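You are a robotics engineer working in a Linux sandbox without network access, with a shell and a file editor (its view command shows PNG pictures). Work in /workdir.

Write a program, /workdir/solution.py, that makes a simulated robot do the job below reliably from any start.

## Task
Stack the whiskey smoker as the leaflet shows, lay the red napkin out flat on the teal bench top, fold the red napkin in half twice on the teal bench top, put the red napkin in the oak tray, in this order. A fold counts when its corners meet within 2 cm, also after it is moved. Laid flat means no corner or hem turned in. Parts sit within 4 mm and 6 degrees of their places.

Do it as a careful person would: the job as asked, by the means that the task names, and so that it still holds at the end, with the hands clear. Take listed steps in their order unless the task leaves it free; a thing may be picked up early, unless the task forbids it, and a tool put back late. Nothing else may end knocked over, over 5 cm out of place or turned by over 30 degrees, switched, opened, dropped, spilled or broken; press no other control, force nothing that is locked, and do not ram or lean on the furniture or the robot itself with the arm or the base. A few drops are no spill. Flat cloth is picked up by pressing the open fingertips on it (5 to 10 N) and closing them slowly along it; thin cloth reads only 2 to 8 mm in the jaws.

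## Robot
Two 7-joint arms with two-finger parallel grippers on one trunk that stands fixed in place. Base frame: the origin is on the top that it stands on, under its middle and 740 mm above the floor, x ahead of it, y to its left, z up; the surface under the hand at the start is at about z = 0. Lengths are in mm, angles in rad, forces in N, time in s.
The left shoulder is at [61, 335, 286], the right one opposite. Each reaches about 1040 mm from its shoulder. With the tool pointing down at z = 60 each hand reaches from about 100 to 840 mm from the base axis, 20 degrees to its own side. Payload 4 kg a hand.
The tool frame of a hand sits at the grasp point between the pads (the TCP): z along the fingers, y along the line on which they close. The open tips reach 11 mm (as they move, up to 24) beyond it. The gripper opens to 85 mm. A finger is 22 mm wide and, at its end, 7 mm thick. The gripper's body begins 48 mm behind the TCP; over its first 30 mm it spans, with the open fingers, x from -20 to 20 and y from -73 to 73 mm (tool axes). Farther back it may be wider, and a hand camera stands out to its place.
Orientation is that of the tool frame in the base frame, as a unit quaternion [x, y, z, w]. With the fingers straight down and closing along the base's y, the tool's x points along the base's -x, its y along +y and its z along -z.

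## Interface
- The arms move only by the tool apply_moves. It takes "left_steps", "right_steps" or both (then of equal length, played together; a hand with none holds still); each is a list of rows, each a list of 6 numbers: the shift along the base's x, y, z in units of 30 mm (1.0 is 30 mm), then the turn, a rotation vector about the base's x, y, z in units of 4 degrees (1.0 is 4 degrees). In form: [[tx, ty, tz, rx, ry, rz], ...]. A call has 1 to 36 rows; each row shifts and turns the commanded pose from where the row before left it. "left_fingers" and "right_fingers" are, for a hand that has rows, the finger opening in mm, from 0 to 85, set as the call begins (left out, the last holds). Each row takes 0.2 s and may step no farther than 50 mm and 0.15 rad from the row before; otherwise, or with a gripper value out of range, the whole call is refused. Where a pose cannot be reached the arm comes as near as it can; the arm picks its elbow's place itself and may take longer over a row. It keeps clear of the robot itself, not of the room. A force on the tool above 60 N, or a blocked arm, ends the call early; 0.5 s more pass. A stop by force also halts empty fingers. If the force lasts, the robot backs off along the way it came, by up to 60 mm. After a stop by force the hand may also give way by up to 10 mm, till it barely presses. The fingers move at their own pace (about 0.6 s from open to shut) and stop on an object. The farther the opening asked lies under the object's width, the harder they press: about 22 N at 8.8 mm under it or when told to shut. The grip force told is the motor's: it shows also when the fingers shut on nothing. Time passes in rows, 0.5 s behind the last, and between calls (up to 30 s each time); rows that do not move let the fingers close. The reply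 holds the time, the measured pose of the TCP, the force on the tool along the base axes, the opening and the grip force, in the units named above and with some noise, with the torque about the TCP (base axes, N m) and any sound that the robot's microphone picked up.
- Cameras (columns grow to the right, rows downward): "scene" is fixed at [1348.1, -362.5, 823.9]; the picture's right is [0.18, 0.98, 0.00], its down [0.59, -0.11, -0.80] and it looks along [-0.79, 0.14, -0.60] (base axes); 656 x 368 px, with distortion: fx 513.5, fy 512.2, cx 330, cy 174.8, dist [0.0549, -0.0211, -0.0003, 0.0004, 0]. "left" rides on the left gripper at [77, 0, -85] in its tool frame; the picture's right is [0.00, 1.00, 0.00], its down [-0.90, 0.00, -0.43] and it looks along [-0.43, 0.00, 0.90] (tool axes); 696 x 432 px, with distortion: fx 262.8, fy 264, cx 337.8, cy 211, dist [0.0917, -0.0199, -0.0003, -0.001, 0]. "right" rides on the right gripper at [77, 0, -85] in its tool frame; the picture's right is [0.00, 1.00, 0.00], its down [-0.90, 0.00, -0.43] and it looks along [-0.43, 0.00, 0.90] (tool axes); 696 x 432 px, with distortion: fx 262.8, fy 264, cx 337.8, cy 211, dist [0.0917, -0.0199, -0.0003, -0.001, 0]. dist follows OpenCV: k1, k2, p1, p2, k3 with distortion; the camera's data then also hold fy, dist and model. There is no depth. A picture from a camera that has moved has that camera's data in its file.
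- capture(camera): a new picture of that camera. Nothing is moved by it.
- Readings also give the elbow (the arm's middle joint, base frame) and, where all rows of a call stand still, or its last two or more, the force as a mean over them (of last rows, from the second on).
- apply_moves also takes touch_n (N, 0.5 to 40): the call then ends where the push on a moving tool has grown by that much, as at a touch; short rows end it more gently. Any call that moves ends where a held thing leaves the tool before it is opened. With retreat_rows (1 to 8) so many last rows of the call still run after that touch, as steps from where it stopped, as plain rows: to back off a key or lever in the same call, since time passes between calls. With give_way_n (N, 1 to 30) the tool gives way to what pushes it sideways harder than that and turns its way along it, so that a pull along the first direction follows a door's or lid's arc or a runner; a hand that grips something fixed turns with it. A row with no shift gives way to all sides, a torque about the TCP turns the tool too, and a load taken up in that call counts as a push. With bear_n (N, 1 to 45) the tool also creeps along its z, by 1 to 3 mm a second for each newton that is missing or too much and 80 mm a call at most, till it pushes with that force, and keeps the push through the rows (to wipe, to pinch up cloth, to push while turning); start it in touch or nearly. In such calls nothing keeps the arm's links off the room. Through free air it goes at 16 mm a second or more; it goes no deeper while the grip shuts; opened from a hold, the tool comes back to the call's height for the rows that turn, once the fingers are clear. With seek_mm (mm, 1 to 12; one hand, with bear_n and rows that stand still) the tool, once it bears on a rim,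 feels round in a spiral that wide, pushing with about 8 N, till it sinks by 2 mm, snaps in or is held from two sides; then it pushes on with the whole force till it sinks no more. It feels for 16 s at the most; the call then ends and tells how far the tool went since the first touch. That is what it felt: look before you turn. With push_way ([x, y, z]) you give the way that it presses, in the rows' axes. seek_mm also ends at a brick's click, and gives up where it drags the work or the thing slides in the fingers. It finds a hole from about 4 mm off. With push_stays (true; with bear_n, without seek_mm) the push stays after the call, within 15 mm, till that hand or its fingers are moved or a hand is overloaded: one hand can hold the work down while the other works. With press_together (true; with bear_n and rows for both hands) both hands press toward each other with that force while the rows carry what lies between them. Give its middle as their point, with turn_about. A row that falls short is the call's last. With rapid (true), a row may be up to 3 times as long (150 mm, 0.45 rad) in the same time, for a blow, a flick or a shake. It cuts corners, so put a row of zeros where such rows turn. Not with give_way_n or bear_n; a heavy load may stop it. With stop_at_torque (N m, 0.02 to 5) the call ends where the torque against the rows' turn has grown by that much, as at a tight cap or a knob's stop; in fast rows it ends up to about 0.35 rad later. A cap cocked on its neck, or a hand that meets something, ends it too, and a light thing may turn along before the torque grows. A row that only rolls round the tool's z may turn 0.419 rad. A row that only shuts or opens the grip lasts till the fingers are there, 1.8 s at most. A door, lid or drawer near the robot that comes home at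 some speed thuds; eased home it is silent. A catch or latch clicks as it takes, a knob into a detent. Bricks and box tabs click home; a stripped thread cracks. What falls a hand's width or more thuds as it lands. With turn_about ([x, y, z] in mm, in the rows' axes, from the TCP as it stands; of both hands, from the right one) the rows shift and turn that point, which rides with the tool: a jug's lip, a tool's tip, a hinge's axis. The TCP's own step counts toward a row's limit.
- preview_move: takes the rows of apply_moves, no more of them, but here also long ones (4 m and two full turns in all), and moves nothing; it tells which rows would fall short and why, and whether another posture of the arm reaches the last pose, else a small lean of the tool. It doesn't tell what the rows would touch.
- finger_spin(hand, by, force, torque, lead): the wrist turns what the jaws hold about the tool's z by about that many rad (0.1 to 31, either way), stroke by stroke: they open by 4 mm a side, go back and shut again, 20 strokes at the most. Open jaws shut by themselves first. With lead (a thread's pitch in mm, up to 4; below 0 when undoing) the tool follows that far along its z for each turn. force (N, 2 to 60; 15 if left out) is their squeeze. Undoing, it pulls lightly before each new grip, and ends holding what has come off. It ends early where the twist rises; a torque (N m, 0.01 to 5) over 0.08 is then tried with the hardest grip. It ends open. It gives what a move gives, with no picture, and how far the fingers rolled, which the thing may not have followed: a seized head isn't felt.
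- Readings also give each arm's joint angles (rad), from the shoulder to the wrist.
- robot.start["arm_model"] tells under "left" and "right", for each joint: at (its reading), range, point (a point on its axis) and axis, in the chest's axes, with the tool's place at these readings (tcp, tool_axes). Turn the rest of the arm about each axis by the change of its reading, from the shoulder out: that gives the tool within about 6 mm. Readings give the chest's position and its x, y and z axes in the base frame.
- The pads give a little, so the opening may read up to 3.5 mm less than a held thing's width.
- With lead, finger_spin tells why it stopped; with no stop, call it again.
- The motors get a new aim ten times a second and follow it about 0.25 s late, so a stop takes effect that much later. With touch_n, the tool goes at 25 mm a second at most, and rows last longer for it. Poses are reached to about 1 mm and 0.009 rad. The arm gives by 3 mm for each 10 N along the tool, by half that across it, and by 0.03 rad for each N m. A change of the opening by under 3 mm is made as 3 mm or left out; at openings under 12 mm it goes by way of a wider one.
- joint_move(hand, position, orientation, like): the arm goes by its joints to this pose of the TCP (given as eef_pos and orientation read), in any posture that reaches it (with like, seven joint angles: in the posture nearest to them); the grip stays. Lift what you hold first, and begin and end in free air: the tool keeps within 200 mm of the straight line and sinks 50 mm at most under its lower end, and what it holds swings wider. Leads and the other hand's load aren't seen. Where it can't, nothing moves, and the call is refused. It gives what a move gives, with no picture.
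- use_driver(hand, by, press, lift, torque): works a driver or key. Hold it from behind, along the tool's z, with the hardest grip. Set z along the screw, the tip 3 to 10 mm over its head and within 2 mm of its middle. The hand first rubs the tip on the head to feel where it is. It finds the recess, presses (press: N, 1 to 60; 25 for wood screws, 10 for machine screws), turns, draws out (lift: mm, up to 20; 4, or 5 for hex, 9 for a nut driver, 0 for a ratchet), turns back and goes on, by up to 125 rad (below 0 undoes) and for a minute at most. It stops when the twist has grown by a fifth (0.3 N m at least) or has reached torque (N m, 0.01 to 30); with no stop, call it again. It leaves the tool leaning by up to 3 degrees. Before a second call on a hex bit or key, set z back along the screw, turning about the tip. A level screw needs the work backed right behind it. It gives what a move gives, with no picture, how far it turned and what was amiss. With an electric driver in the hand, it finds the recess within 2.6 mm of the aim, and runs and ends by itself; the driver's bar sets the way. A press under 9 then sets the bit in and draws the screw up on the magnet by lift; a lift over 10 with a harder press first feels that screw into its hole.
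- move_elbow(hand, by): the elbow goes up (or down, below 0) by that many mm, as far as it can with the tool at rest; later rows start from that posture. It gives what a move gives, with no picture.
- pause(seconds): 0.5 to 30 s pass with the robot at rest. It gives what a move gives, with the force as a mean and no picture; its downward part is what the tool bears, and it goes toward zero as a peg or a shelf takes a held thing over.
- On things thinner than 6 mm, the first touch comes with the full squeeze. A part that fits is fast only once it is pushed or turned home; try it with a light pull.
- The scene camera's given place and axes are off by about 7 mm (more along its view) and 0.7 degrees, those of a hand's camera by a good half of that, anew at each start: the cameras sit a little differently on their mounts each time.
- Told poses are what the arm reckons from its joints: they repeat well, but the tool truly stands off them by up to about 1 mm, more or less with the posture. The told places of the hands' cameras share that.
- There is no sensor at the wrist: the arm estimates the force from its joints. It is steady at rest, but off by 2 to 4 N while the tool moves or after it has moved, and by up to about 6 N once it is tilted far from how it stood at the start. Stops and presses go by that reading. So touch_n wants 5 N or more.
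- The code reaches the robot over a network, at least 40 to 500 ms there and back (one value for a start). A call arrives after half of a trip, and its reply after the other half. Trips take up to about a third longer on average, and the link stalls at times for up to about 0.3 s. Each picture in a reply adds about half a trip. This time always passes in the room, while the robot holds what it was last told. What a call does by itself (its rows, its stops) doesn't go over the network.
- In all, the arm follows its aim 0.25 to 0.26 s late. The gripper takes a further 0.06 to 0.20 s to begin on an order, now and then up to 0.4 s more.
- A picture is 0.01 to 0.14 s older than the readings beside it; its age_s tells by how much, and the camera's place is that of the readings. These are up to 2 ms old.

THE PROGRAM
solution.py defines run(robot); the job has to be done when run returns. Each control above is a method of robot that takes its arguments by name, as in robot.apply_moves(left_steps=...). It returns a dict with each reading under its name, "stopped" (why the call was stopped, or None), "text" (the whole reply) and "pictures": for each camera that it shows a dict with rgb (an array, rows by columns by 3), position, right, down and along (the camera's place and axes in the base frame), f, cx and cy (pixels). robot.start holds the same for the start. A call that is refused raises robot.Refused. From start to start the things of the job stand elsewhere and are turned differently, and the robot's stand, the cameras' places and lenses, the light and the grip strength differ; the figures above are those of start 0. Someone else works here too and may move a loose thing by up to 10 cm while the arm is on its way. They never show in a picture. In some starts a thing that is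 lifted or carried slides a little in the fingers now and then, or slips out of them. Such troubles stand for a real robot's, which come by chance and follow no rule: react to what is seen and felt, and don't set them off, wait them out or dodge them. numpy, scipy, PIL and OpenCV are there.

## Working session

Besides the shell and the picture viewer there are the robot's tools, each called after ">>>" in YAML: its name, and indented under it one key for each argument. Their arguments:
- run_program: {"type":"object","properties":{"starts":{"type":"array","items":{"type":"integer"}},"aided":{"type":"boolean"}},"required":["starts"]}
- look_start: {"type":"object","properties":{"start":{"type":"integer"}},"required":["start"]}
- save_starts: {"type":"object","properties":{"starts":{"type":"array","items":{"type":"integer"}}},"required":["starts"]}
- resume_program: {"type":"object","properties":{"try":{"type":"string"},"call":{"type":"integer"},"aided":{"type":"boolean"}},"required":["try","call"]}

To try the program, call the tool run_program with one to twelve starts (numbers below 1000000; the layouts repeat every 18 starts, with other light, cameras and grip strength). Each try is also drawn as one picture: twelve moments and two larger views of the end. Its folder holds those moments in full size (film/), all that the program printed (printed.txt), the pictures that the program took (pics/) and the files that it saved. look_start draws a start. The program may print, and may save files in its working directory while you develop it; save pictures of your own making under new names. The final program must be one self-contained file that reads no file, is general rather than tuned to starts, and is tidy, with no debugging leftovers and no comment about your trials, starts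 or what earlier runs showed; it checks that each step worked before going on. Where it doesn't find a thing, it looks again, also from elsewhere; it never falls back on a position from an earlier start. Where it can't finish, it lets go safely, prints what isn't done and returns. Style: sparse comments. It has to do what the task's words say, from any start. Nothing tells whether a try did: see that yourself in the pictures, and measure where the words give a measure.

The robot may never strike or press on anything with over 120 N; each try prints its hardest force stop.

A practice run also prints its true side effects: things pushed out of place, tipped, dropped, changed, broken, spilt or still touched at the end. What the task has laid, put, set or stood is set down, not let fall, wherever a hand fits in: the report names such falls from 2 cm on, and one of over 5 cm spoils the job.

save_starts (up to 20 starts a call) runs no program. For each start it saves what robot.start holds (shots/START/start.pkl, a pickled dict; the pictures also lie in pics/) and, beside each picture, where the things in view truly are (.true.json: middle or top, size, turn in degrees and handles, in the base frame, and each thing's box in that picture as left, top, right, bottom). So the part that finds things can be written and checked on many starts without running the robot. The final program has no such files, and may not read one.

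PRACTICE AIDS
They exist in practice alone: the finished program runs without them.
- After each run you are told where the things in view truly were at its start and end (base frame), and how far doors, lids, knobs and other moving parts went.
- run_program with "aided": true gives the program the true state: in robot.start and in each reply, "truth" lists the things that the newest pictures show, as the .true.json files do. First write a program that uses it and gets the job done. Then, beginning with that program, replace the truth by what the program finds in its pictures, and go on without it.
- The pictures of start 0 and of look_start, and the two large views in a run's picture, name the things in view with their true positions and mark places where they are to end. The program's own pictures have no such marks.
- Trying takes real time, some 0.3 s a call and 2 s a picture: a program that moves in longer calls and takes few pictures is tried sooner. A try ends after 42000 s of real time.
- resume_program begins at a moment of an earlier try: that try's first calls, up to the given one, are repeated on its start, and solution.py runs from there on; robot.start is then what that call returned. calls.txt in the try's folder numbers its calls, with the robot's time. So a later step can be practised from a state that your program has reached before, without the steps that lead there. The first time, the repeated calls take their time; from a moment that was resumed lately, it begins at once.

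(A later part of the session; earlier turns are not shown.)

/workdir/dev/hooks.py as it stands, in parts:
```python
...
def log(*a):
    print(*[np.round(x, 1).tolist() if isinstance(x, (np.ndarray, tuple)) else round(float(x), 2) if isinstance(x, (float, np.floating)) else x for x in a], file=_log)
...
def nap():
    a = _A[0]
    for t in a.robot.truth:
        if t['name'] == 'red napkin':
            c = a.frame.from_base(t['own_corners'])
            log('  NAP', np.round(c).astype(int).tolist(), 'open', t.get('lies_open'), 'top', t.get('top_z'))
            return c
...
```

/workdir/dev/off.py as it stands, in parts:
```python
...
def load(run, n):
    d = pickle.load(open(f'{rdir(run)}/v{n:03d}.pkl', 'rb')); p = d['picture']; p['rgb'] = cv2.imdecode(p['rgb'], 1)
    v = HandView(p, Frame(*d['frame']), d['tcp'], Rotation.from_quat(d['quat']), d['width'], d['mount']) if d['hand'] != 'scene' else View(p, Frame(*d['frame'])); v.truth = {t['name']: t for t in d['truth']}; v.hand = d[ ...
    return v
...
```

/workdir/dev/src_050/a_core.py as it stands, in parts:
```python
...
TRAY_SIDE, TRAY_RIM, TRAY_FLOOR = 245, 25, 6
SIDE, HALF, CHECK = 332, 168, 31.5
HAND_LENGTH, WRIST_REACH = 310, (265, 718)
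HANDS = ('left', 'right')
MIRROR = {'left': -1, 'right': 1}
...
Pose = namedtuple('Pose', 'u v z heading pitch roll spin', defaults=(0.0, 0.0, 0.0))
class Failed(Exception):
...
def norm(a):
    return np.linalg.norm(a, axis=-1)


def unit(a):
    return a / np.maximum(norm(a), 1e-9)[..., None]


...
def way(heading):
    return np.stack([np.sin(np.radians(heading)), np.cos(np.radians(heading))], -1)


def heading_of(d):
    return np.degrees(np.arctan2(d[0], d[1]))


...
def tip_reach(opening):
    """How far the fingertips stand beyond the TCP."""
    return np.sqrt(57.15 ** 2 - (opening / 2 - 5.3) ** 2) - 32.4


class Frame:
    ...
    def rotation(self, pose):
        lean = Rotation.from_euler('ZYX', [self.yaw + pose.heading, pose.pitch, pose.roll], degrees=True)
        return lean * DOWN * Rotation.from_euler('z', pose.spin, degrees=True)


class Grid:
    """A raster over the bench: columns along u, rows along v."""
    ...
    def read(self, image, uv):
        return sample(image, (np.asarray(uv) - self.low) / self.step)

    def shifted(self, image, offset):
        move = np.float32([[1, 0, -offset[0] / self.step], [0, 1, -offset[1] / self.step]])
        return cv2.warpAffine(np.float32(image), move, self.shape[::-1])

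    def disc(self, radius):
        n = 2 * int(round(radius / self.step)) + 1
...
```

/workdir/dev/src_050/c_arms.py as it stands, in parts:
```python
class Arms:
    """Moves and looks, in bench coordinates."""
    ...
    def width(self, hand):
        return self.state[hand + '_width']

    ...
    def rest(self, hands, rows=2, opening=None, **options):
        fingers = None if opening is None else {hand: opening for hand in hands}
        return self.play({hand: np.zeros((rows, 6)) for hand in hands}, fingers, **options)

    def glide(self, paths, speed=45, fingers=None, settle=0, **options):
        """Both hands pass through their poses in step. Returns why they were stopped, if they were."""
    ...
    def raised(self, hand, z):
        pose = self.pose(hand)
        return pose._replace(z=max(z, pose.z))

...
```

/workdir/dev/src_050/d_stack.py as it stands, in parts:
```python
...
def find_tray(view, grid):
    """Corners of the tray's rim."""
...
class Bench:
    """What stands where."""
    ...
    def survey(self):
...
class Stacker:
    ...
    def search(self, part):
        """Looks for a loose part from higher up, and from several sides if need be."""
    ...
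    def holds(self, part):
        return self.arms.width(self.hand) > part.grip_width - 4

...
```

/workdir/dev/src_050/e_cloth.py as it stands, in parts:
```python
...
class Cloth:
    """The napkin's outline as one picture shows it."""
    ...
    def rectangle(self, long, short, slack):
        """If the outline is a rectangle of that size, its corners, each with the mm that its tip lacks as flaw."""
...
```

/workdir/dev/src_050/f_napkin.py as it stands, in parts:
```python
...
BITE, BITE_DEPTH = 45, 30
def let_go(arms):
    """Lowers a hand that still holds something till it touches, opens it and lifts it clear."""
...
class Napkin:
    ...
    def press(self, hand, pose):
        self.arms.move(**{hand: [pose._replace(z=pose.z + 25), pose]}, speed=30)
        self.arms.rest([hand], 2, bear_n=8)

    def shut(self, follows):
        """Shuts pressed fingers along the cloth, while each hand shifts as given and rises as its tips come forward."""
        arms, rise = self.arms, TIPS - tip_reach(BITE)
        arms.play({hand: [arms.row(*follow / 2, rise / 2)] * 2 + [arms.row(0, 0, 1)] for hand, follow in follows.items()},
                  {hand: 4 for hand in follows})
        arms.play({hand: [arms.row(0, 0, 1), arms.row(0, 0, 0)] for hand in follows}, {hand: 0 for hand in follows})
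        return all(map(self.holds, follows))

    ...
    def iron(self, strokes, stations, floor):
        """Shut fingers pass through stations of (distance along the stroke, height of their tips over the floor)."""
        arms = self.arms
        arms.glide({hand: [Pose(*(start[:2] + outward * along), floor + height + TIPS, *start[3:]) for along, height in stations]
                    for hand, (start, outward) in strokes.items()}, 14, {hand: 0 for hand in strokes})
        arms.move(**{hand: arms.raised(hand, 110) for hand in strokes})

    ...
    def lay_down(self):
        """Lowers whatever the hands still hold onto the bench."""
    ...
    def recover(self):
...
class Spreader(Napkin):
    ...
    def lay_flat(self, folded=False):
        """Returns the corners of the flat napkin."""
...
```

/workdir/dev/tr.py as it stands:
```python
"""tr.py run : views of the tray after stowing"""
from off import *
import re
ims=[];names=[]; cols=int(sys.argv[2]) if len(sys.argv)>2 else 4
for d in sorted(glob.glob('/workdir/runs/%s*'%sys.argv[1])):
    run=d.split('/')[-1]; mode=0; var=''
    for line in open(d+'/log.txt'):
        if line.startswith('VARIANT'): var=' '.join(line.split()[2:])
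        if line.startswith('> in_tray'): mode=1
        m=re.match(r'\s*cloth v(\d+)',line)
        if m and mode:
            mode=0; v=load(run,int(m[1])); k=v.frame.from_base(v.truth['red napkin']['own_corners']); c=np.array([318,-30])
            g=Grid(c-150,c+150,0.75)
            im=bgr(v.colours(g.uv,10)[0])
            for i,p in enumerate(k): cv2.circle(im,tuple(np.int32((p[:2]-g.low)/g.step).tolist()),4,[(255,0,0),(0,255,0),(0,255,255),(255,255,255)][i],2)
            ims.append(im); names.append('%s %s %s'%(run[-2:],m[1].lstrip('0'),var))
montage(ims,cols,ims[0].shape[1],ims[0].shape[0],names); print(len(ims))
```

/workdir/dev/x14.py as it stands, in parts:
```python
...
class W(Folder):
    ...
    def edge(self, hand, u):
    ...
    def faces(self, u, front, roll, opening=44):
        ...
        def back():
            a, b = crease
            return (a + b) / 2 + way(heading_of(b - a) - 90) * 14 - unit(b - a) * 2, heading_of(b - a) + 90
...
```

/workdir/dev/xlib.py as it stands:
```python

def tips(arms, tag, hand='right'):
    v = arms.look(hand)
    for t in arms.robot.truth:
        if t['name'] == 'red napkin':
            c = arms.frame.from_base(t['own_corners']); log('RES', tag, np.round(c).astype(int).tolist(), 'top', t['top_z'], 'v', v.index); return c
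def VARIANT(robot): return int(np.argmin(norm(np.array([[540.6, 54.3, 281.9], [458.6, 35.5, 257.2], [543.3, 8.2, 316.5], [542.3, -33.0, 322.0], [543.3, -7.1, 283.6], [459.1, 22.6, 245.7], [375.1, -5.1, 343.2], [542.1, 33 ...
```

View /workdir/view/b.png

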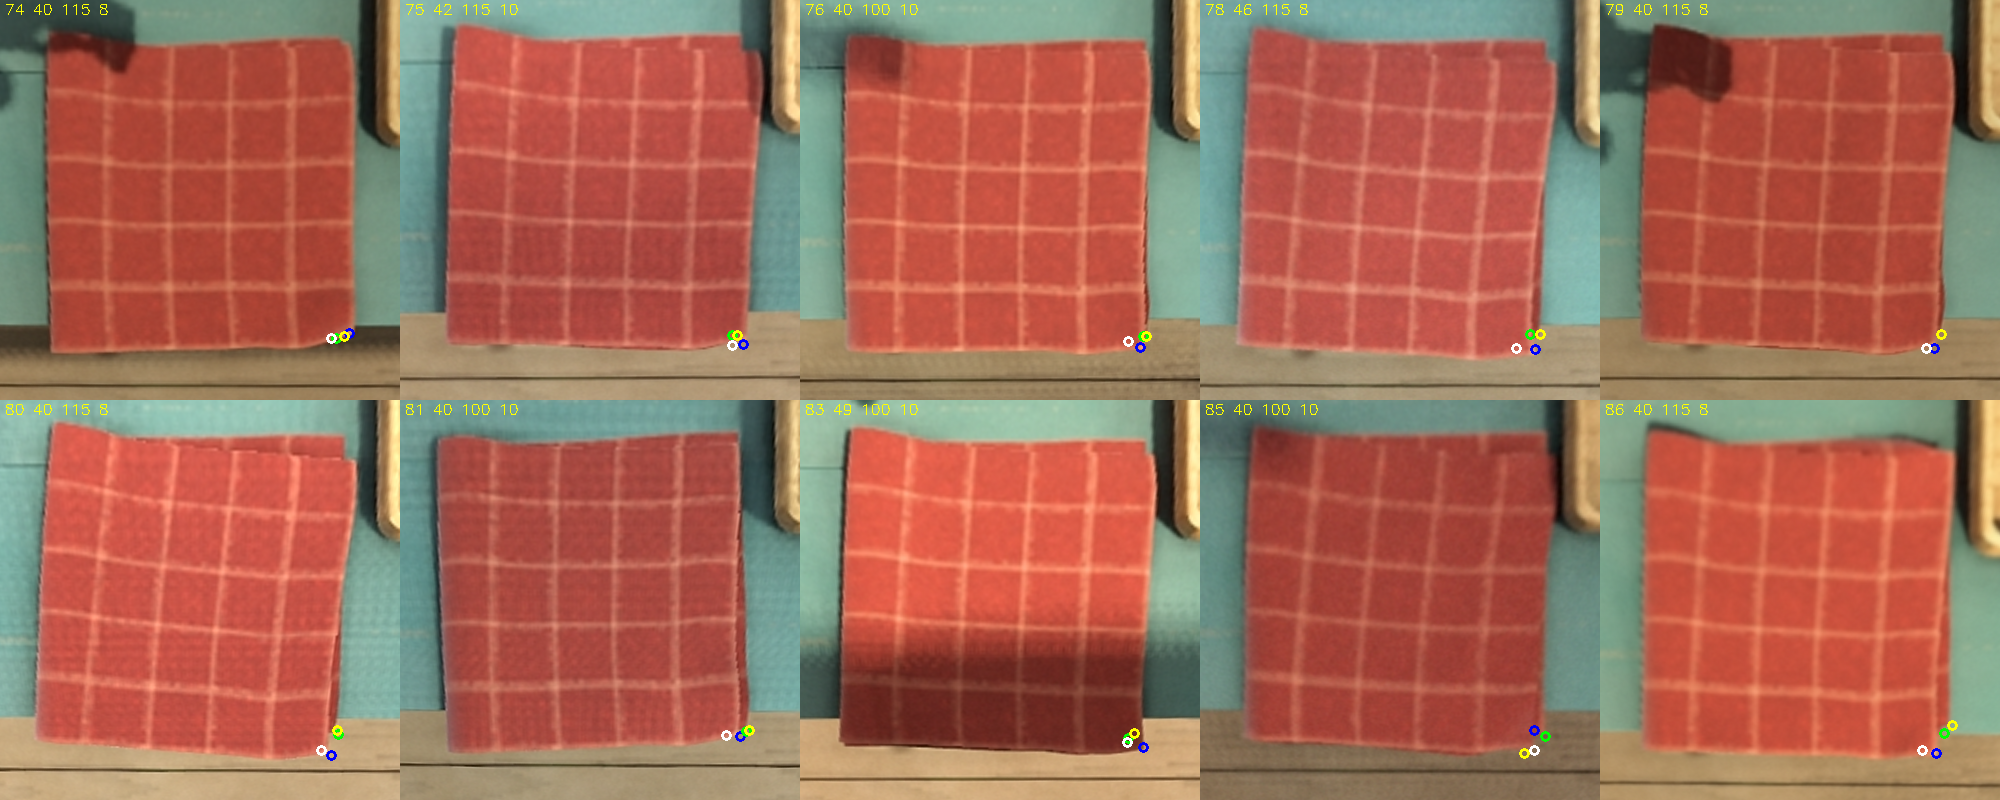

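```bash
cd /workdir/dev && cat > t31.py <<'P'
import glob,re,sys,numpy as np
for d in sorted(sum((glob.glob(f'/workdir/runs/{a}_*') for a in sys.argv[1:]),[])):
    L=open(d+'/log.txt').read().split('\n'); out=[]; mode=None; nap=None
    for i,l in enumerate(L):
        if l.startswith('> second_fold'): mode='S'
        if l.startswith('> stow'): mode='Q'
        if l.startswith('> in_tray'): mode='T'
        if l.startswith('RUN'): mode=None
        if 'NAP' in l: nap=np.array(eval(re.search(r'\[\[.*\]\]',l)[0]))
        if mode and l.startswith('box'):
            D=np.linalg.norm(nap[:,None]-nap,axis=-1); t=np.sort(D,1)[:,1].max() if mode=='S' else D.max()
            if l.endswith('None'): out.append('%s None t%d'%(mode,t)); continue
            b=eval(l[l.index('] ')+2:]); p=np.array([x[0] for x in b]); f=[x[1] for x in b]
            o=np.argsort(p[:,1]); back=o[:2][np.argsort(p[o[:2],0])]; fore=o[2:][np.argsort(p[o[2:],0])]
            n=lambda a,b:np.linalg.norm(p[a]-p[b])
            s='%s b%d f%d r%d l%d fl%d,%d,%d,%d'%(mode,n(*back),n(*fore),n(back[0],fore[0]),n(back[1],fore[1]),*[f[k] for k in (*back,*fore)])
            if mode!='T': s+=' v%d,%d'%tuple(p[fore,1])
            out.append(s+' t%d'%t)
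        if mode and l.startswith('RES grip_hems'): out.append(re.search(r' (w\S+)',L[i-1])[1])
    if out: print(d[-10:].replace('_start',''),' | '.join(out))
P
python3 t31.py 050 051; python3 tr.py 051 5 >/dev/null
```

```text
5066 S b329 f331 r167 l164 fl9,2,1,1 v198,198 t17 | w1.6 | Q b166 f164 r171 l169 fl2,3,1,4 v199,203 t14 | w2.8 | T b181 f168 r165 l166 fl7,13,2,1 t21
5067 S b332 f332 r168 l168 fl13,3,3,4 v200,201 t6 | w2.1 | Q b176 f167 r172 l178 fl1,13,3,5 v207,211 t11 | w3.2 | T b166 f176 r171 l157 fl5,4,5,4 t8
5068 S b332 f334 r165 l166 fl1,4,6,6 v202,203 t5 | w2.2 | Q b177 f165 r171 l174 fl1,13,3,6 v211,214 t17 | w3.2 | T b169 f170 r171 l156 fl5,4,5,1 t8
5069 S b332 f333 r166 l162 fl10,3,11,4 v204,201 t10 | w1.9 | Q b174 f169 r172 l169 fl2,7,3,8 v211,209 t21 | w3.2 | T b170 f171 r169 l162 fl4,3,5,1 t19
5070 S b334 f333 r166 l168 fl7,3,4,3 v200,201 t4 | w2.2 | Q b176 f167 r171 l177 fl1,13,3,6 v206,211 t10 | w3.2 | T b163 f172 r170 l161 fl4,1,4,1 t8
5072 S b333 f333 r166 l162 fl11,3,7,7 v201,199 t6 | w1.9 | Q b172 f165 r170 l173 fl2,8,3,6 v207,210 t16 | w2.9 | T b164 f172 r168 l156 fl3,1,5,1 t7
5074 S b329 f335 r167 l167 fl1,3,9,4 v205,203 t4 | w2.3 | Q b162 f149 r171 l172 fl1,10,2,5 v211,210 t16 | w3.7 | T b150 f173 r147 l157 fl4,4,5,1 t25
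5075 S b338 f335 r158 l166 fl5,3,6,1 v202,200 t8 | w2.0 | Q b182 f151 r169 l174 fl2,19,1,7 v216,207 t20 | w3.6 | T b171 f173 r179 l156 fl14,12,4,1 t30
5076 S b332 f335 r168 l164 fl4,2,4,5 v201,200 t4 | w2.1 | Q b167 f156 r169 l170 fl0,13,2,4 v207,209 t19 | w3.6 | T None t21
5077 S b330 f334 r170 l167 fl12,4,5,0 v202,201 t18 | w2.1 | Q b175 f167 r171 l172 fl1,14,2,5 v211,210 t13 | w3.1 | T b165 f175 r172 l169 fl6,10,4,2 t15
5174 S b327 f338 r171 l167 fl2,3,6,3 v202,198 t5 | w2.1 | Q b171 f167 r178 l172 fl2,7,2,6 v208,204 t10 | w3.2 | T b169 f172 r168 l162 fl3,5,4,1 t8
5175 S b335 f333 r157 l165 fl9,3,4,6 v197,198 t4 | w2.0 | Q b177 f167 r172 l176 fl2,13,2,6 v205,209 t9 | w3.2 | T b160 f174 r158 l158 fl1,4,5,1 t4
5176 S b330 f335 r166 l165 fl2,3,6,5 v200,201 t3 | w2.1 | Q b170 f166 r173 l174 fl2,6,2,5 v209,210 t12 | w3.2 | T b168 f172 r166 l155 fl4,3,4,1 t11
5178 S b329 f334 r170 l165 fl11,3,5,3 v199,199 t7 | w2.2 | Q b174 f166 r171 l180 fl2,11,2,7 v203,213 t16 | w3.2 | T b173 f172 r168 l156 fl8,3,3,2 t12
5179 S b325 f336 r167 l167 fl2,3,6,4 v197,198 t3 | w2.0 | Q b179 f167 r168 l180 fl2,18,2,9 v201,211 t11 | w2.8 | T b165 f170 r169 l155 fl3,2,4,2 t5
5180 S b331 f333 r168 l168 fl12,3,5,5 v197,200 t4 | w1.9 | Q b174 f167 r171 l182 fl1,13,2,9 v202,214 t14 | w3.2 | T b172 f172 r169 l158 fl4,2,4,1 t11
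5181 S b332 f335 r168 l167 fl9,2,7,4 v201,201 t5 | w2.1 | Q b168 f166 r174 l172 fl3,3,2,8 v213,206 t13 | w3.1 | T b168 f175 r169 l158 fl7,4,4,2 t10
5183 S b335 f338 r167 l165 fl7,2,5,8 v201,201 t10 | w1.9 | Q b175 f166 r170 l175 fl2,11,2,4 v203,211 t12 | w3.1 | T b165 f171 r166 l160 fl1,1,4,0 t5
5185 S b341 f335 r166 l167 fl6,4,3,1 v197,199 t7 | w2.0 | Q b178 f163 r170 l180 fl1,13,2,8 v204,214 t15 | w3.1 | T b170 f170 r172 l154 fl4,5,4,0 t8
5186 S b334 f336 r170 l170 fl10,10,6,5 v199,192 t6 | w1.9 | Q b176 f169 r172 l177 fl1,9,1,9 v200,206 t22 | w1.9 | T None t324
```

View /workdir/view/a.png

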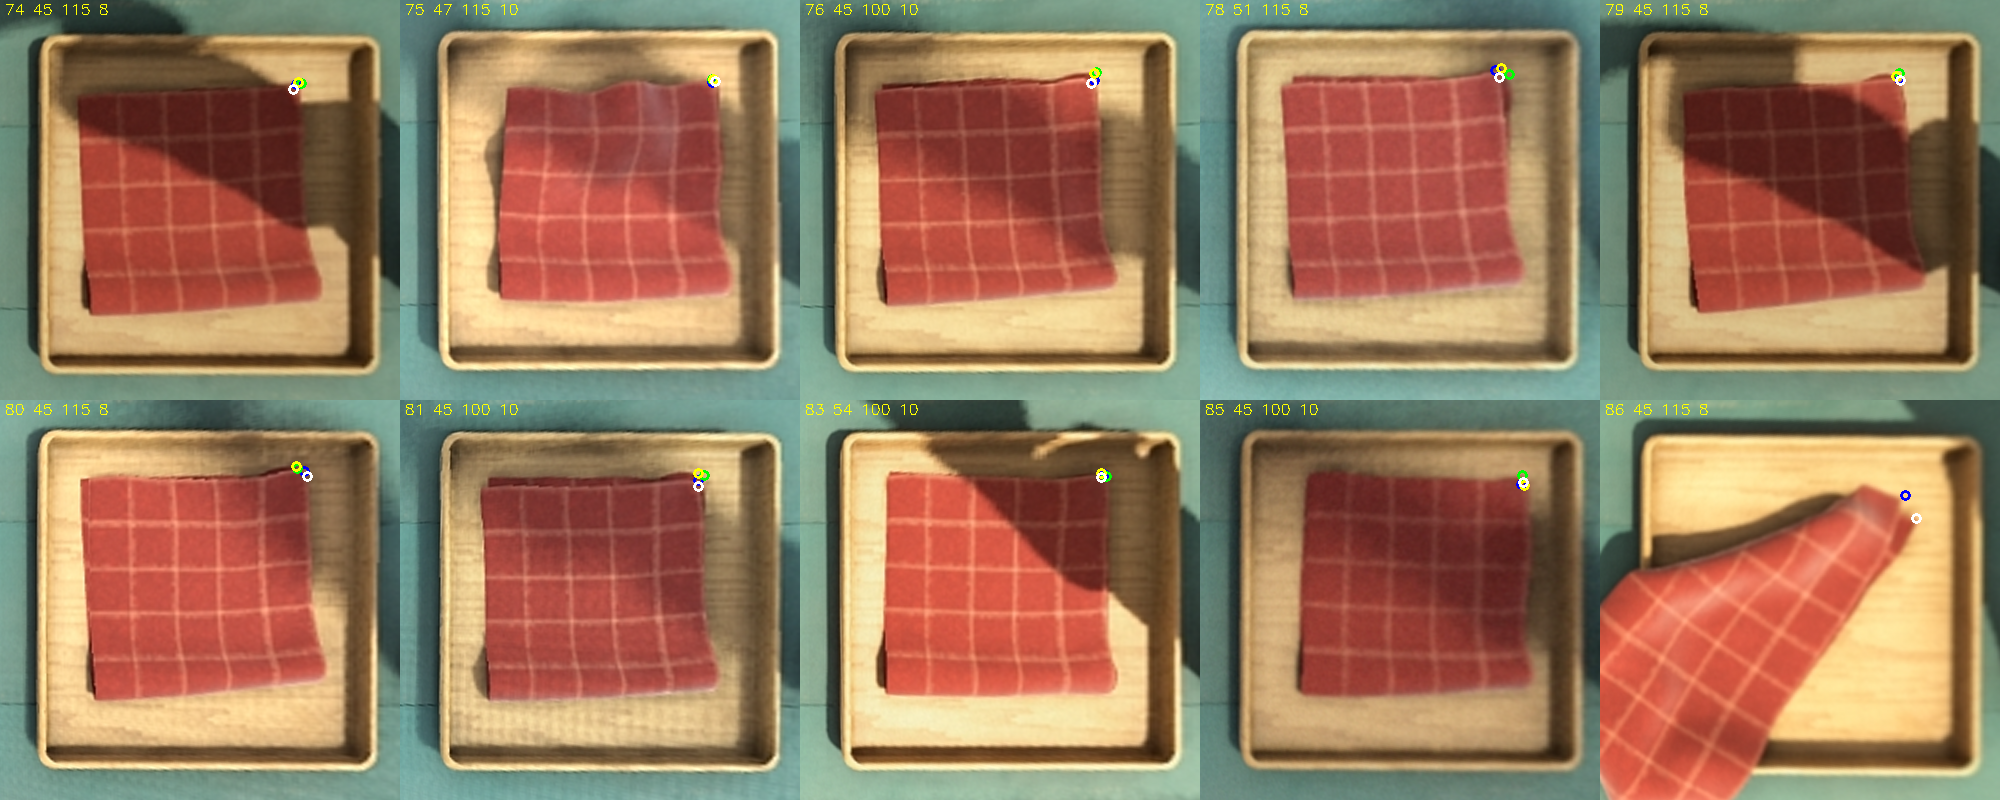

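```bash
cd /workdir && cp -r src dev/src_051 && cat > src/g_fold.py <<'P'


class Folder(Napkin):
    """The first fold leaves the hems just over the front edge, where all layers can be taken by their faces."""
    RIDGE, INSET, OVERHANG, CENTRE, ARCH, FLIP = 17, 13, 10.5, 12, 108, 175

    def tipped(self, uv, z, heading, roll=0, spin=0, opening=0, pitch=0):
        """The pose that has the tip of the lower finger at this place."""
        frame, attitude = self.arms.frame, (heading, pitch, roll, spin)
        _, across, along = frame.rotation(Pose(0, 0, 0, *attitude)).as_matrix().T @ frame.axes.T
        return Pose(*np.r_[uv, z] - along * tip_reach(opening) + across * np.sign(across[2]) * opening / 2, *attitude)

    def leaning(self, uv, z, heading, slant):
        """Shut fingertips at this place, with the fingers pointing toward the front edge by that many degrees."""
        (across, along), slant = way(heading), np.radians(slant)
        return self.tipped(uv, z, heading, np.degrees(-np.arcsin(across * np.sin(slant))),
                           pitch=np.degrees(-np.arctan(along * np.tan(slant))))

    def pinch_sides(self, corners):
        """Each hand pinches the middle of its side hem."""
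        arms, poses, empty = self.arms, {}, HANDS
        for hand in HANDS:
            side = sorted((c.place for c in corners), key=lambda p: MIRROR[hand] * p[0])[:2]
            back, fore = sorted(side, key=lambda p: p[1])
            along = heading_of(fore - back)
            place = (back + fore) / 2 + self.INSET * way(along + 90 * MIRROR[hand])
            poses[hand] = Pose(*place, tip_reach(BITE) + 4, along + 90)
        arms.travel(150, {hand: BITE for hand in HANDS}, **{hand: pose._replace(z=60) for hand, pose in poses.items()})
        for _ in range(3):
            for hand in empty:
                self.press(hand, poses[hand])
            if self.shut({hand: np.zeros(2) for hand in empty}):
                return True
            empty = [hand for hand in empty if not self.holds(hand)]
            arms.move(**{hand: arms.raised(hand, 50) for hand in empty})
            arms.rest(empty, 1, BITE)
        return False

    def first_fold(self):
        """Lifts the crease and draws the hanging halves up over the front edge. Returns where the right hand holds it."""
        arms, front = self.arms, self.bench.front
        left, right = (np.array(arms.pose(hand)[:2]) for hand in HANDS)
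        half, middle, flap = norm(left - right) / 2 + 1, (left + right) / 2, SIDE / 2 - self.RIDGE
        end = front + self.OVERHANG - flap
        stations = [(*middle, flap + 30, 0)] + [(self.CENTRE, *station) for station in (
            (front + 40, flap + 30, 0), (front + 40, flap - 60, 0), (front - 20, 45, 15), (end + 25, 25, 30), (end, 8, 30))]
        paths = {hand: [self.leaning((u - MIRROR[hand] * half, v), z, 90, slant) for u, v, z, slant in stations]
                 for hand in HANDS}
        if not arms.move(speed=30, **paths) or not all(map(self.holds, HANDS)):
            return None
        self.slip_off('left', (self.CENTRE + half, end), 1)
        return np.array([self.CENTRE - half, end])

    def slip_off(self, hand, tips, floor):
        """Opens a hand that holds the crease, draws it off backward and presses the crease down."""
        arms, end = self.arms, self.arms.pose(hand)
        arms.rest([hand], 2, 18)
        path = [end._replace(v=end.v - run, z=end.z + rise) for run, rise in ((14, 3), (30, 30))]
        arms.move(speed=10, within=8, **{hand: path})
        start = Pose(*tips, 80, end.heading)
        arms.move(**{hand: start._replace(v=start.v - 15)})
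        self.iron({hand: (start, way(180))}, [(-12, 37), (-12, 15), (9, 15), (9, -1), (9, -1.5), (9, 9)], floor)

    def inspect(self, length):
        """If the napkin lies neatly folded at the front, the ends of its back side and of its front side, right to left."""
        arms, front = self.arms, self.bench.front
        centre = self.CENTRE + (SIDE - length) / 2
        arms.travel(150, {'left': 85}, left=Pose(centre, front - 85, 240, 180))
        corners = Cloth(arms.look('left'), (centre, front - 110), 270, 3).rectangle(length, HALF, 20)
        if corners is None or max(c.flaw for c in corners) > 22:
            return None
        places = sorted((c.place for c in corners), key=lambda p: p[1])
        back, fore = (np.array(sorted(side, key=lambda p: p[0])) for side in (places[:2], places[2:]))
        # A pleat shows as a front side that is too short.
        return (back, fore) if norm(fore[1] - fore[0]) > length - 8 and np.abs(fore[:, 1] - front - 18).max() < 14 else None

    def grip_hems(self, u, heading, roll, spin=0):
        """The slanted left hand shuts on the hems where they stand out over the edge. Returns the place of its tips."""
        arms, opening = self.arms, 44
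        tips = np.array([u, self.bench.front + 2.5 + 11 * abs(way(heading)[1])])

        def at(gap, z, width=opening):
            return self.tipped(tips + (0, gap), z, heading, roll, spin, width)

        arms.travel(150, {'left': opening}, left=at(40, -25))
        arms.move(left=[at(1, -25), at(1, 2)], speed=10, within=1.5)
        arms.glide({'left': [at(0, 3, 0)]}, opening / 4 + 1, {'left': 0})
        arms.rest(['left'], 2)
        return tips

    def drop_hems(self):
        """Opens the slanted left hand a little and draws it off the hems."""
        arms = self.arms
        pose = arms.pose('left')._replace(z=arms.pose('left').z + 4)
        arms.glide({'left': [pose]}, 3, {'left': 14}, settle=1)
        u, v = way(pose.heading - 90)
        arms.move(left=[pose._replace(u=pose.u + u * run, v=pose.v + v * run, z=pose.z + rise)
                        for run, rise in ((25, 5), (40, 25))], speed=12, within=8)
        arms.move(left=[arms.raised('left', 110), Pose(pose.u + 40 * u, pose.v + 40 * v, 160, 110)], within=8)

    def take_hems(self, layers, inset, *attitude):
        """Checks the fold and takes all layers: two at the right end, four at the left. Returns the grip and the sides."""
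        for attempt in range(3):
            sides = self.inspect(SIDE if layers == 2 else HALF)
            if sides is None:
                break
            (right, _), (left, _) = sides[1]
            tips = self.grip_hems(right + inset if layers == 2 else left - inset - 10 * attempt, *attitude)
            if self.holds('left') and self.arms.width('left') > 0.3 + LAYER * layers:
                return tips, *sides
            self.drop_hems()
        return None

    def second_fold(self, crease):
        """Turns the right half over like a page: the left hand takes its hems, the right one still has its crease."""
        taken = self.take_hems(2, 20, 116, 62, -self.FLIP)
        if taken is None or not self.holds('right'):
            return False
        hems, back, fore = taken
        along = unit(fore[1] - fore[0])
        hems_run = along * ((fore[0] + fore[1] - 2 * hems) @ along + 3)
        crease_run = back[1] + (-self.INSET - 3, self.RIDGE - 4) - crease
        left, right = [], []
        for angle in np.linspace(0, np.pi, 13)[1:]:
            share, rise, turned = (1 - np.cos(angle)) / 2, np.sin(angle), np.sin(angle / 2)
            # A higher arch would roll the fold past the middle and leave a pleat.
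            arch = self.ARCH * rise ** 2
            left.append(self.tipped(hems + share * hems_run - (0, 6 * rise), 3 + 9 * share + arch,
                                    116 - 40 * share ** 2, 62 + 30 * rise * (1 - 0.6 * share), -self.FLIP * (1 - turned)))
            right.append(self.leaning(crease + share * crease_run + (0, 8 * rise), 8 + 4 * share + arch,
                                      90 + 180 * turned, 30 + 15 * rise))
        if not self.arms.move(left=left, right=right, speed=25):
            return False
        self.slip_off('right', crease + crease_run, 4)
        self.drop_hems()
        return True

    def stow(self):
        """Takes the four tips, trails the napkin into the tray along a diagonal and presses the tips down."""
        arms, centre = self.arms, self.bench.tray.mean(0)
        taken = self.take_hems(4, 28, 97, 70)
        if taken is None:
            return False
        path = [self.tipped(taken[0] + (5, -15), 60, 104, 50), self.tipped(taken[0] + (20, -45), 100, 150, 15)]
        path += [self.tipped(centre + (-10, -5) + along * way(137), z, 180)
                 for along, z in ((-100, 100), (0, 90), (64, 45), (90, 18))]
        if not arms.move(left=path, speed=25, within=8):
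            return False
        arms.rest(['left'], 2, 16)
        pose = arms.pose('left')
        arms.move(left=[pose._replace(u=pose.u + 10, z=pose.z + 8), pose._replace(u=pose.u + 12, z=120)], speed=15, within=8)
        self.iron({'left': (pose._replace(v=pose.v - 12, pitch=0, roll=0), way(90))},
                  [(-25, 60), (-25, 9), (10, 9), (10, 3), (10, 2.5), (10, 14)], TRAY_FLOOR)
        return True

    def look_at_tray(self):
        arms, bench = self.arms, self.bench
        centre = bench.tray.mean(0)
        for shift, z in ((0, 330), (50, 400), (-30, 440)):
            arms.travel(200, {'left': 85}, left=Pose(centre[0] - 70, centre[1] + shift, z, 90, -5), right=self.PARKED['right'])
            view = arms.look('left')
            tray = find_tray(view, Grid(centre - 280, (centre[0] + 280, bench.front - 6), 2.0))
            if tray is not None:
                bench.tray = tray
                break
        return view

    def in_tray(self):
        """Whether the napkin lies wholly in the tray, square and with its layers on each other."""
        cloth = Cloth(self.look_at_tray(), self.bench.tray.mean(0), 200, TRAY_FLOOR + 4)
        corners = cloth.rectangle(HALF - 3, HALF - 3, 15)
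        return bool(corners) and max(c.flaw for c in corners) < 11.5 and all(
            cv2.pointPolygonTest(np.float32(self.bench.tray), p.tolist(), False) > 0 for p in cloth.points[::10])

    def run(self, corners):
        crease = self.first_fold() if self.pinch_sides(corners) else None
        if crease is None or not self.second_fold(crease):
            return False
        self.look_at_tray()
        return self.stow() and self.in_tray()


def run(robot):
    np.random.seed(0)
    arms = Arms(robot)
    bench = Bench(arms)
    undone = ['stacking the smoker', 'laying out, folding and stowing the napkin']
    try:
        bench.survey()
        Stacker(arms, bench).run()
        undone.pop(0)
        spreader, folder = Spreader(arms, bench), Folder(arms, bench)
        for attempt in range(8):
            try:
                if folder.run(spreader.lay_flat(attempt > 0)):
                    print('done')
                    return
                folder.lay_down()
            except Blocked:
                spreader.recover()
        raise Failed('the folds did not come out right')
    except (Failed, robot.Refused) as error:
        let_go(arms)
        print(f"not done: {'; '.join(undone)} ({error})")
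P
python3 - <<'P'
def sub(path, old, new):
    s=open(path).read(); assert s.count(old)==1,(path,old,s.count(old)); open(path,'w').write(s.replace(old,new))
sub('/workdir/src/a_core.py', "SIDE, HALF, CHECK = 332, 168, 31.5", "SIDE, HALF, CHECK, LAYER = 332, 168, 31.5, 0.55")
sub('/workdir/src/a_core.py', """    def shifted(self, image, offset):
        move = np.float32([[1, 0, -offset[0] / self.step], [0, 1, -offset[1] / self.step]])
        return cv2.warpAffine(np.float32(image), move, self.shape[::-1])

""", "")
P
cd dev; cat > t32.py <<'P'
from off import *
import re
class A:
    def travel(s,*a,**k): pass
    def look(s,h): return s.v
for d in sorted(glob.glob('/workdir/runs/05[01]_*')):
    run=d.split('/')[-1]; L=open(d+'/log.txt').read(); S=pickle.load(open(d+'/setup.pkl','rb')) if 'STACKED' in L else None
    if not S: continue
    a=A(); b=Bench(a); b.front=S['front']; b.tray=S['tray']; f=Folder(a,b); out=[]; mode=0
    for l in L.split('\n'):
        if l.startswith('> second_fold'): mode=SIDE
        if l.startswith('> stow'): mode=HALF
        if l.startswith('> in_tray'): mode=1
        m=re.match(r'\s*look left v(\d+) (inspect|look_at_tray)',l)
        if m and m[2]=='inspect': a.v=load(run,int(m[1])); out.append(int(f.inspect(mode) is not None))
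        elif m and mode==1: a.v=load(run,int(m[1])); f.look_at_tray=lambda:a.v; out.append(int(f.in_tray()))
    print(run[1:3]+run[-2:],out,end='; ')
P
python3 t32.py
```

```text
5066 [1, 1, 0]; 5067 [1, 1, 1]; 5068 [1, 1, 1]; 5069 [1, 1, 1]; 5070 [1, 1, 1]; Traceback (most recent call last):
  File "/workdir/dev/t32.py", line 7, in <module>
    run=d.split('/')[-1]; L=open(d+'/log.txt').read(); S=pickle.load(open(d+'/setup.pkl','rb')) if 'STACKED' in L else None
                                                                     ~~~~^^^^^^^^^^^^^^^^^^^^^
FileNotFoundError: [Errno 2] No such file or directory: '/workdir/runs/050_start71/setup.pkl'
```

```bash
cd /workdir && ls && wc -l src/*.py && cat dev/build.sh && cat dev/x20.py && cat dev/t32.py
```

```text
__pycache__
dev
pics
runs
shots
solution.py
src
start0
view
  215 src/a_core.py
  127 src/b_parts.py
  147 src/c_arms.py
  386 src/d_stack.py
   97 src/e_cloth.py
  284 src/f_napkin.py
  204 src/g_fold.py
 1460 total
#!/bin/bash
# build.sh xN [setup run] : dev build
cd /workdir; cat src/[a-z]_*.py dev/xlib.py dev/$1.py dev/hooks.py > solution.py
if [ -n "$2" ]; then python3 - $2 >> solution.py <<'P'
import sys, pickle, numpy as np
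d = pickle.load(open(f'/workdir/runs/{sys.argv[1]}/setup.pkl', 'rb'))
def plain(x):
    if isinstance(x, dict): return {k: plain(v) for k, v in x.items()}
    if isinstance(x, (tuple, list)): return [plain(v) for v in x]
    return np.asarray(x).tolist()
print('SETUP =', plain(d))
P
fi
python3 -m py_compile solution.py && echo built
python3 dev/names.py
LIMIT = 480
_rect = Cloth.rectangle
def _r(s, *a):
    k = _rect(s, *a); log('box', a, k and [(np.round(c.place).tolist(), round(c.flaw)) for c in k]); return k
Cloth.rectangle = _r

def snap(arms, tag):
    p = arms.robot.capture(camera='scene')['pictures']['scene']; _n[0] += 1
    cv2.imwrite('scene%03d.png' % _n[0], p['rgb'][..., ::-1])
    for t in arms.robot.truth:
        if t['name'] == 'red napkin':
            c = arms.frame.from_base(t['own_corners']); log('RES', tag, np.round(c).astype(int).tolist(), 'top', t['top_z'], 'max %.0f' % cdist(c, c).max(), 's', _n[0])
            return cdist(c, c).max()

def after(cls, name):
    f = getattr(cls, name)
    def g(s, *a, **k):
        arms = getattr(s, 'arms', s)
        caller = sys._getframe(1).f_code.co_name
        r = f(s, *a, **k)
        if name == 'move' and caller not in ('first_fold', 'second_fold', 'stow'): return r
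        if name in ('iron', 'slip_off', 'drop_hems'): return r
        snap(arms, caller if name == 'move' else name)
        if caller == 'second_fold' and name == 'move': arms.look('right')
        if name == 'grip_hems': arms.look('left')
        return r
    setattr(cls, name, g)
for n in ('grip_hems', 'drop_hems', 'slip_off', 'iron'): after(Folder, n)
after(Arms, 'move')

def vary(f, i):
    f.ARCH = (115, 100)[i % 2]
    f.OVERHANG = (8, 10)[i // 2 % 2]
    log('VARIANT', i, f.ARCH, f.OVERHANG)

def run(robot):
    np.random.seed(0)
    arms = Arms(robot); bench = Bench(arms); bench.survey()
    i = VARIANT(robot)
    Stacker(arms, bench).run(); save_setup(arms, bench); log('STACKED call', _count[0])
    s, f = Spreader(arms, bench), Folder(arms, bench)
    _ov = s.overview
    def ov():
        if arms.state['time'] > LIMIT - 150: raise Failed('dev time limit')
        return _ov()
    s.overview = ov
    again = False
    try:
        while True:
            try:
                k = s.lay_flat(again); again = True; log('FLAT call', _count[0])
                vary(f, i); i += 5
                ok = f.run(k); log('RUN', bool(ok)); print(int(bool(ok)), end=' ')
                if ok: print(round(snap(arms, 'end'))); return
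                f.lay_down()
            except Blocked as e:
                log('BLOCKED', str(e)); s.recover()
    except Failed as e:
        print(e); log('FAILED', str(e))
from off import *
import re
class A:
    def travel(s,*a,**k): pass
    def look(s,h): return s.v
for d in sorted(glob.glob('/workdir/runs/05[01]_*')):
    run=d.split('/')[-1]; L=open(d+'/log.txt').read(); S=pickle.load(open(d+'/setup.pkl','rb')) if 'STACKED' in L else None
    if not S: continue
    a=A(); b=Bench(a); b.front=S['front']; b.tray=S['tray']; f=Folder(a,b); out=[]; mode=0
    for l in L.split('\n'):
        if l.startswith('> second_fold'): mode=SIDE
        if l.startswith('> stow'): mode=HALF
        if l.startswith('> in_tray'): mode=1
        m=re.match(r'\s*look left v(\d+) (inspect|look_at_tray)',l)
        if m and m[2]=='inspect': a.v=load(run,int(m[1])); out.append(int(f.inspect(mode) is not None))
        elif m and mode==1: a.v=load(run,int(m[1])); f.look_at_tray=lambda:a.v; out.append(int(f.in_tray()))
    print(run[1:3]+run[-2:],out,end='; ')
```

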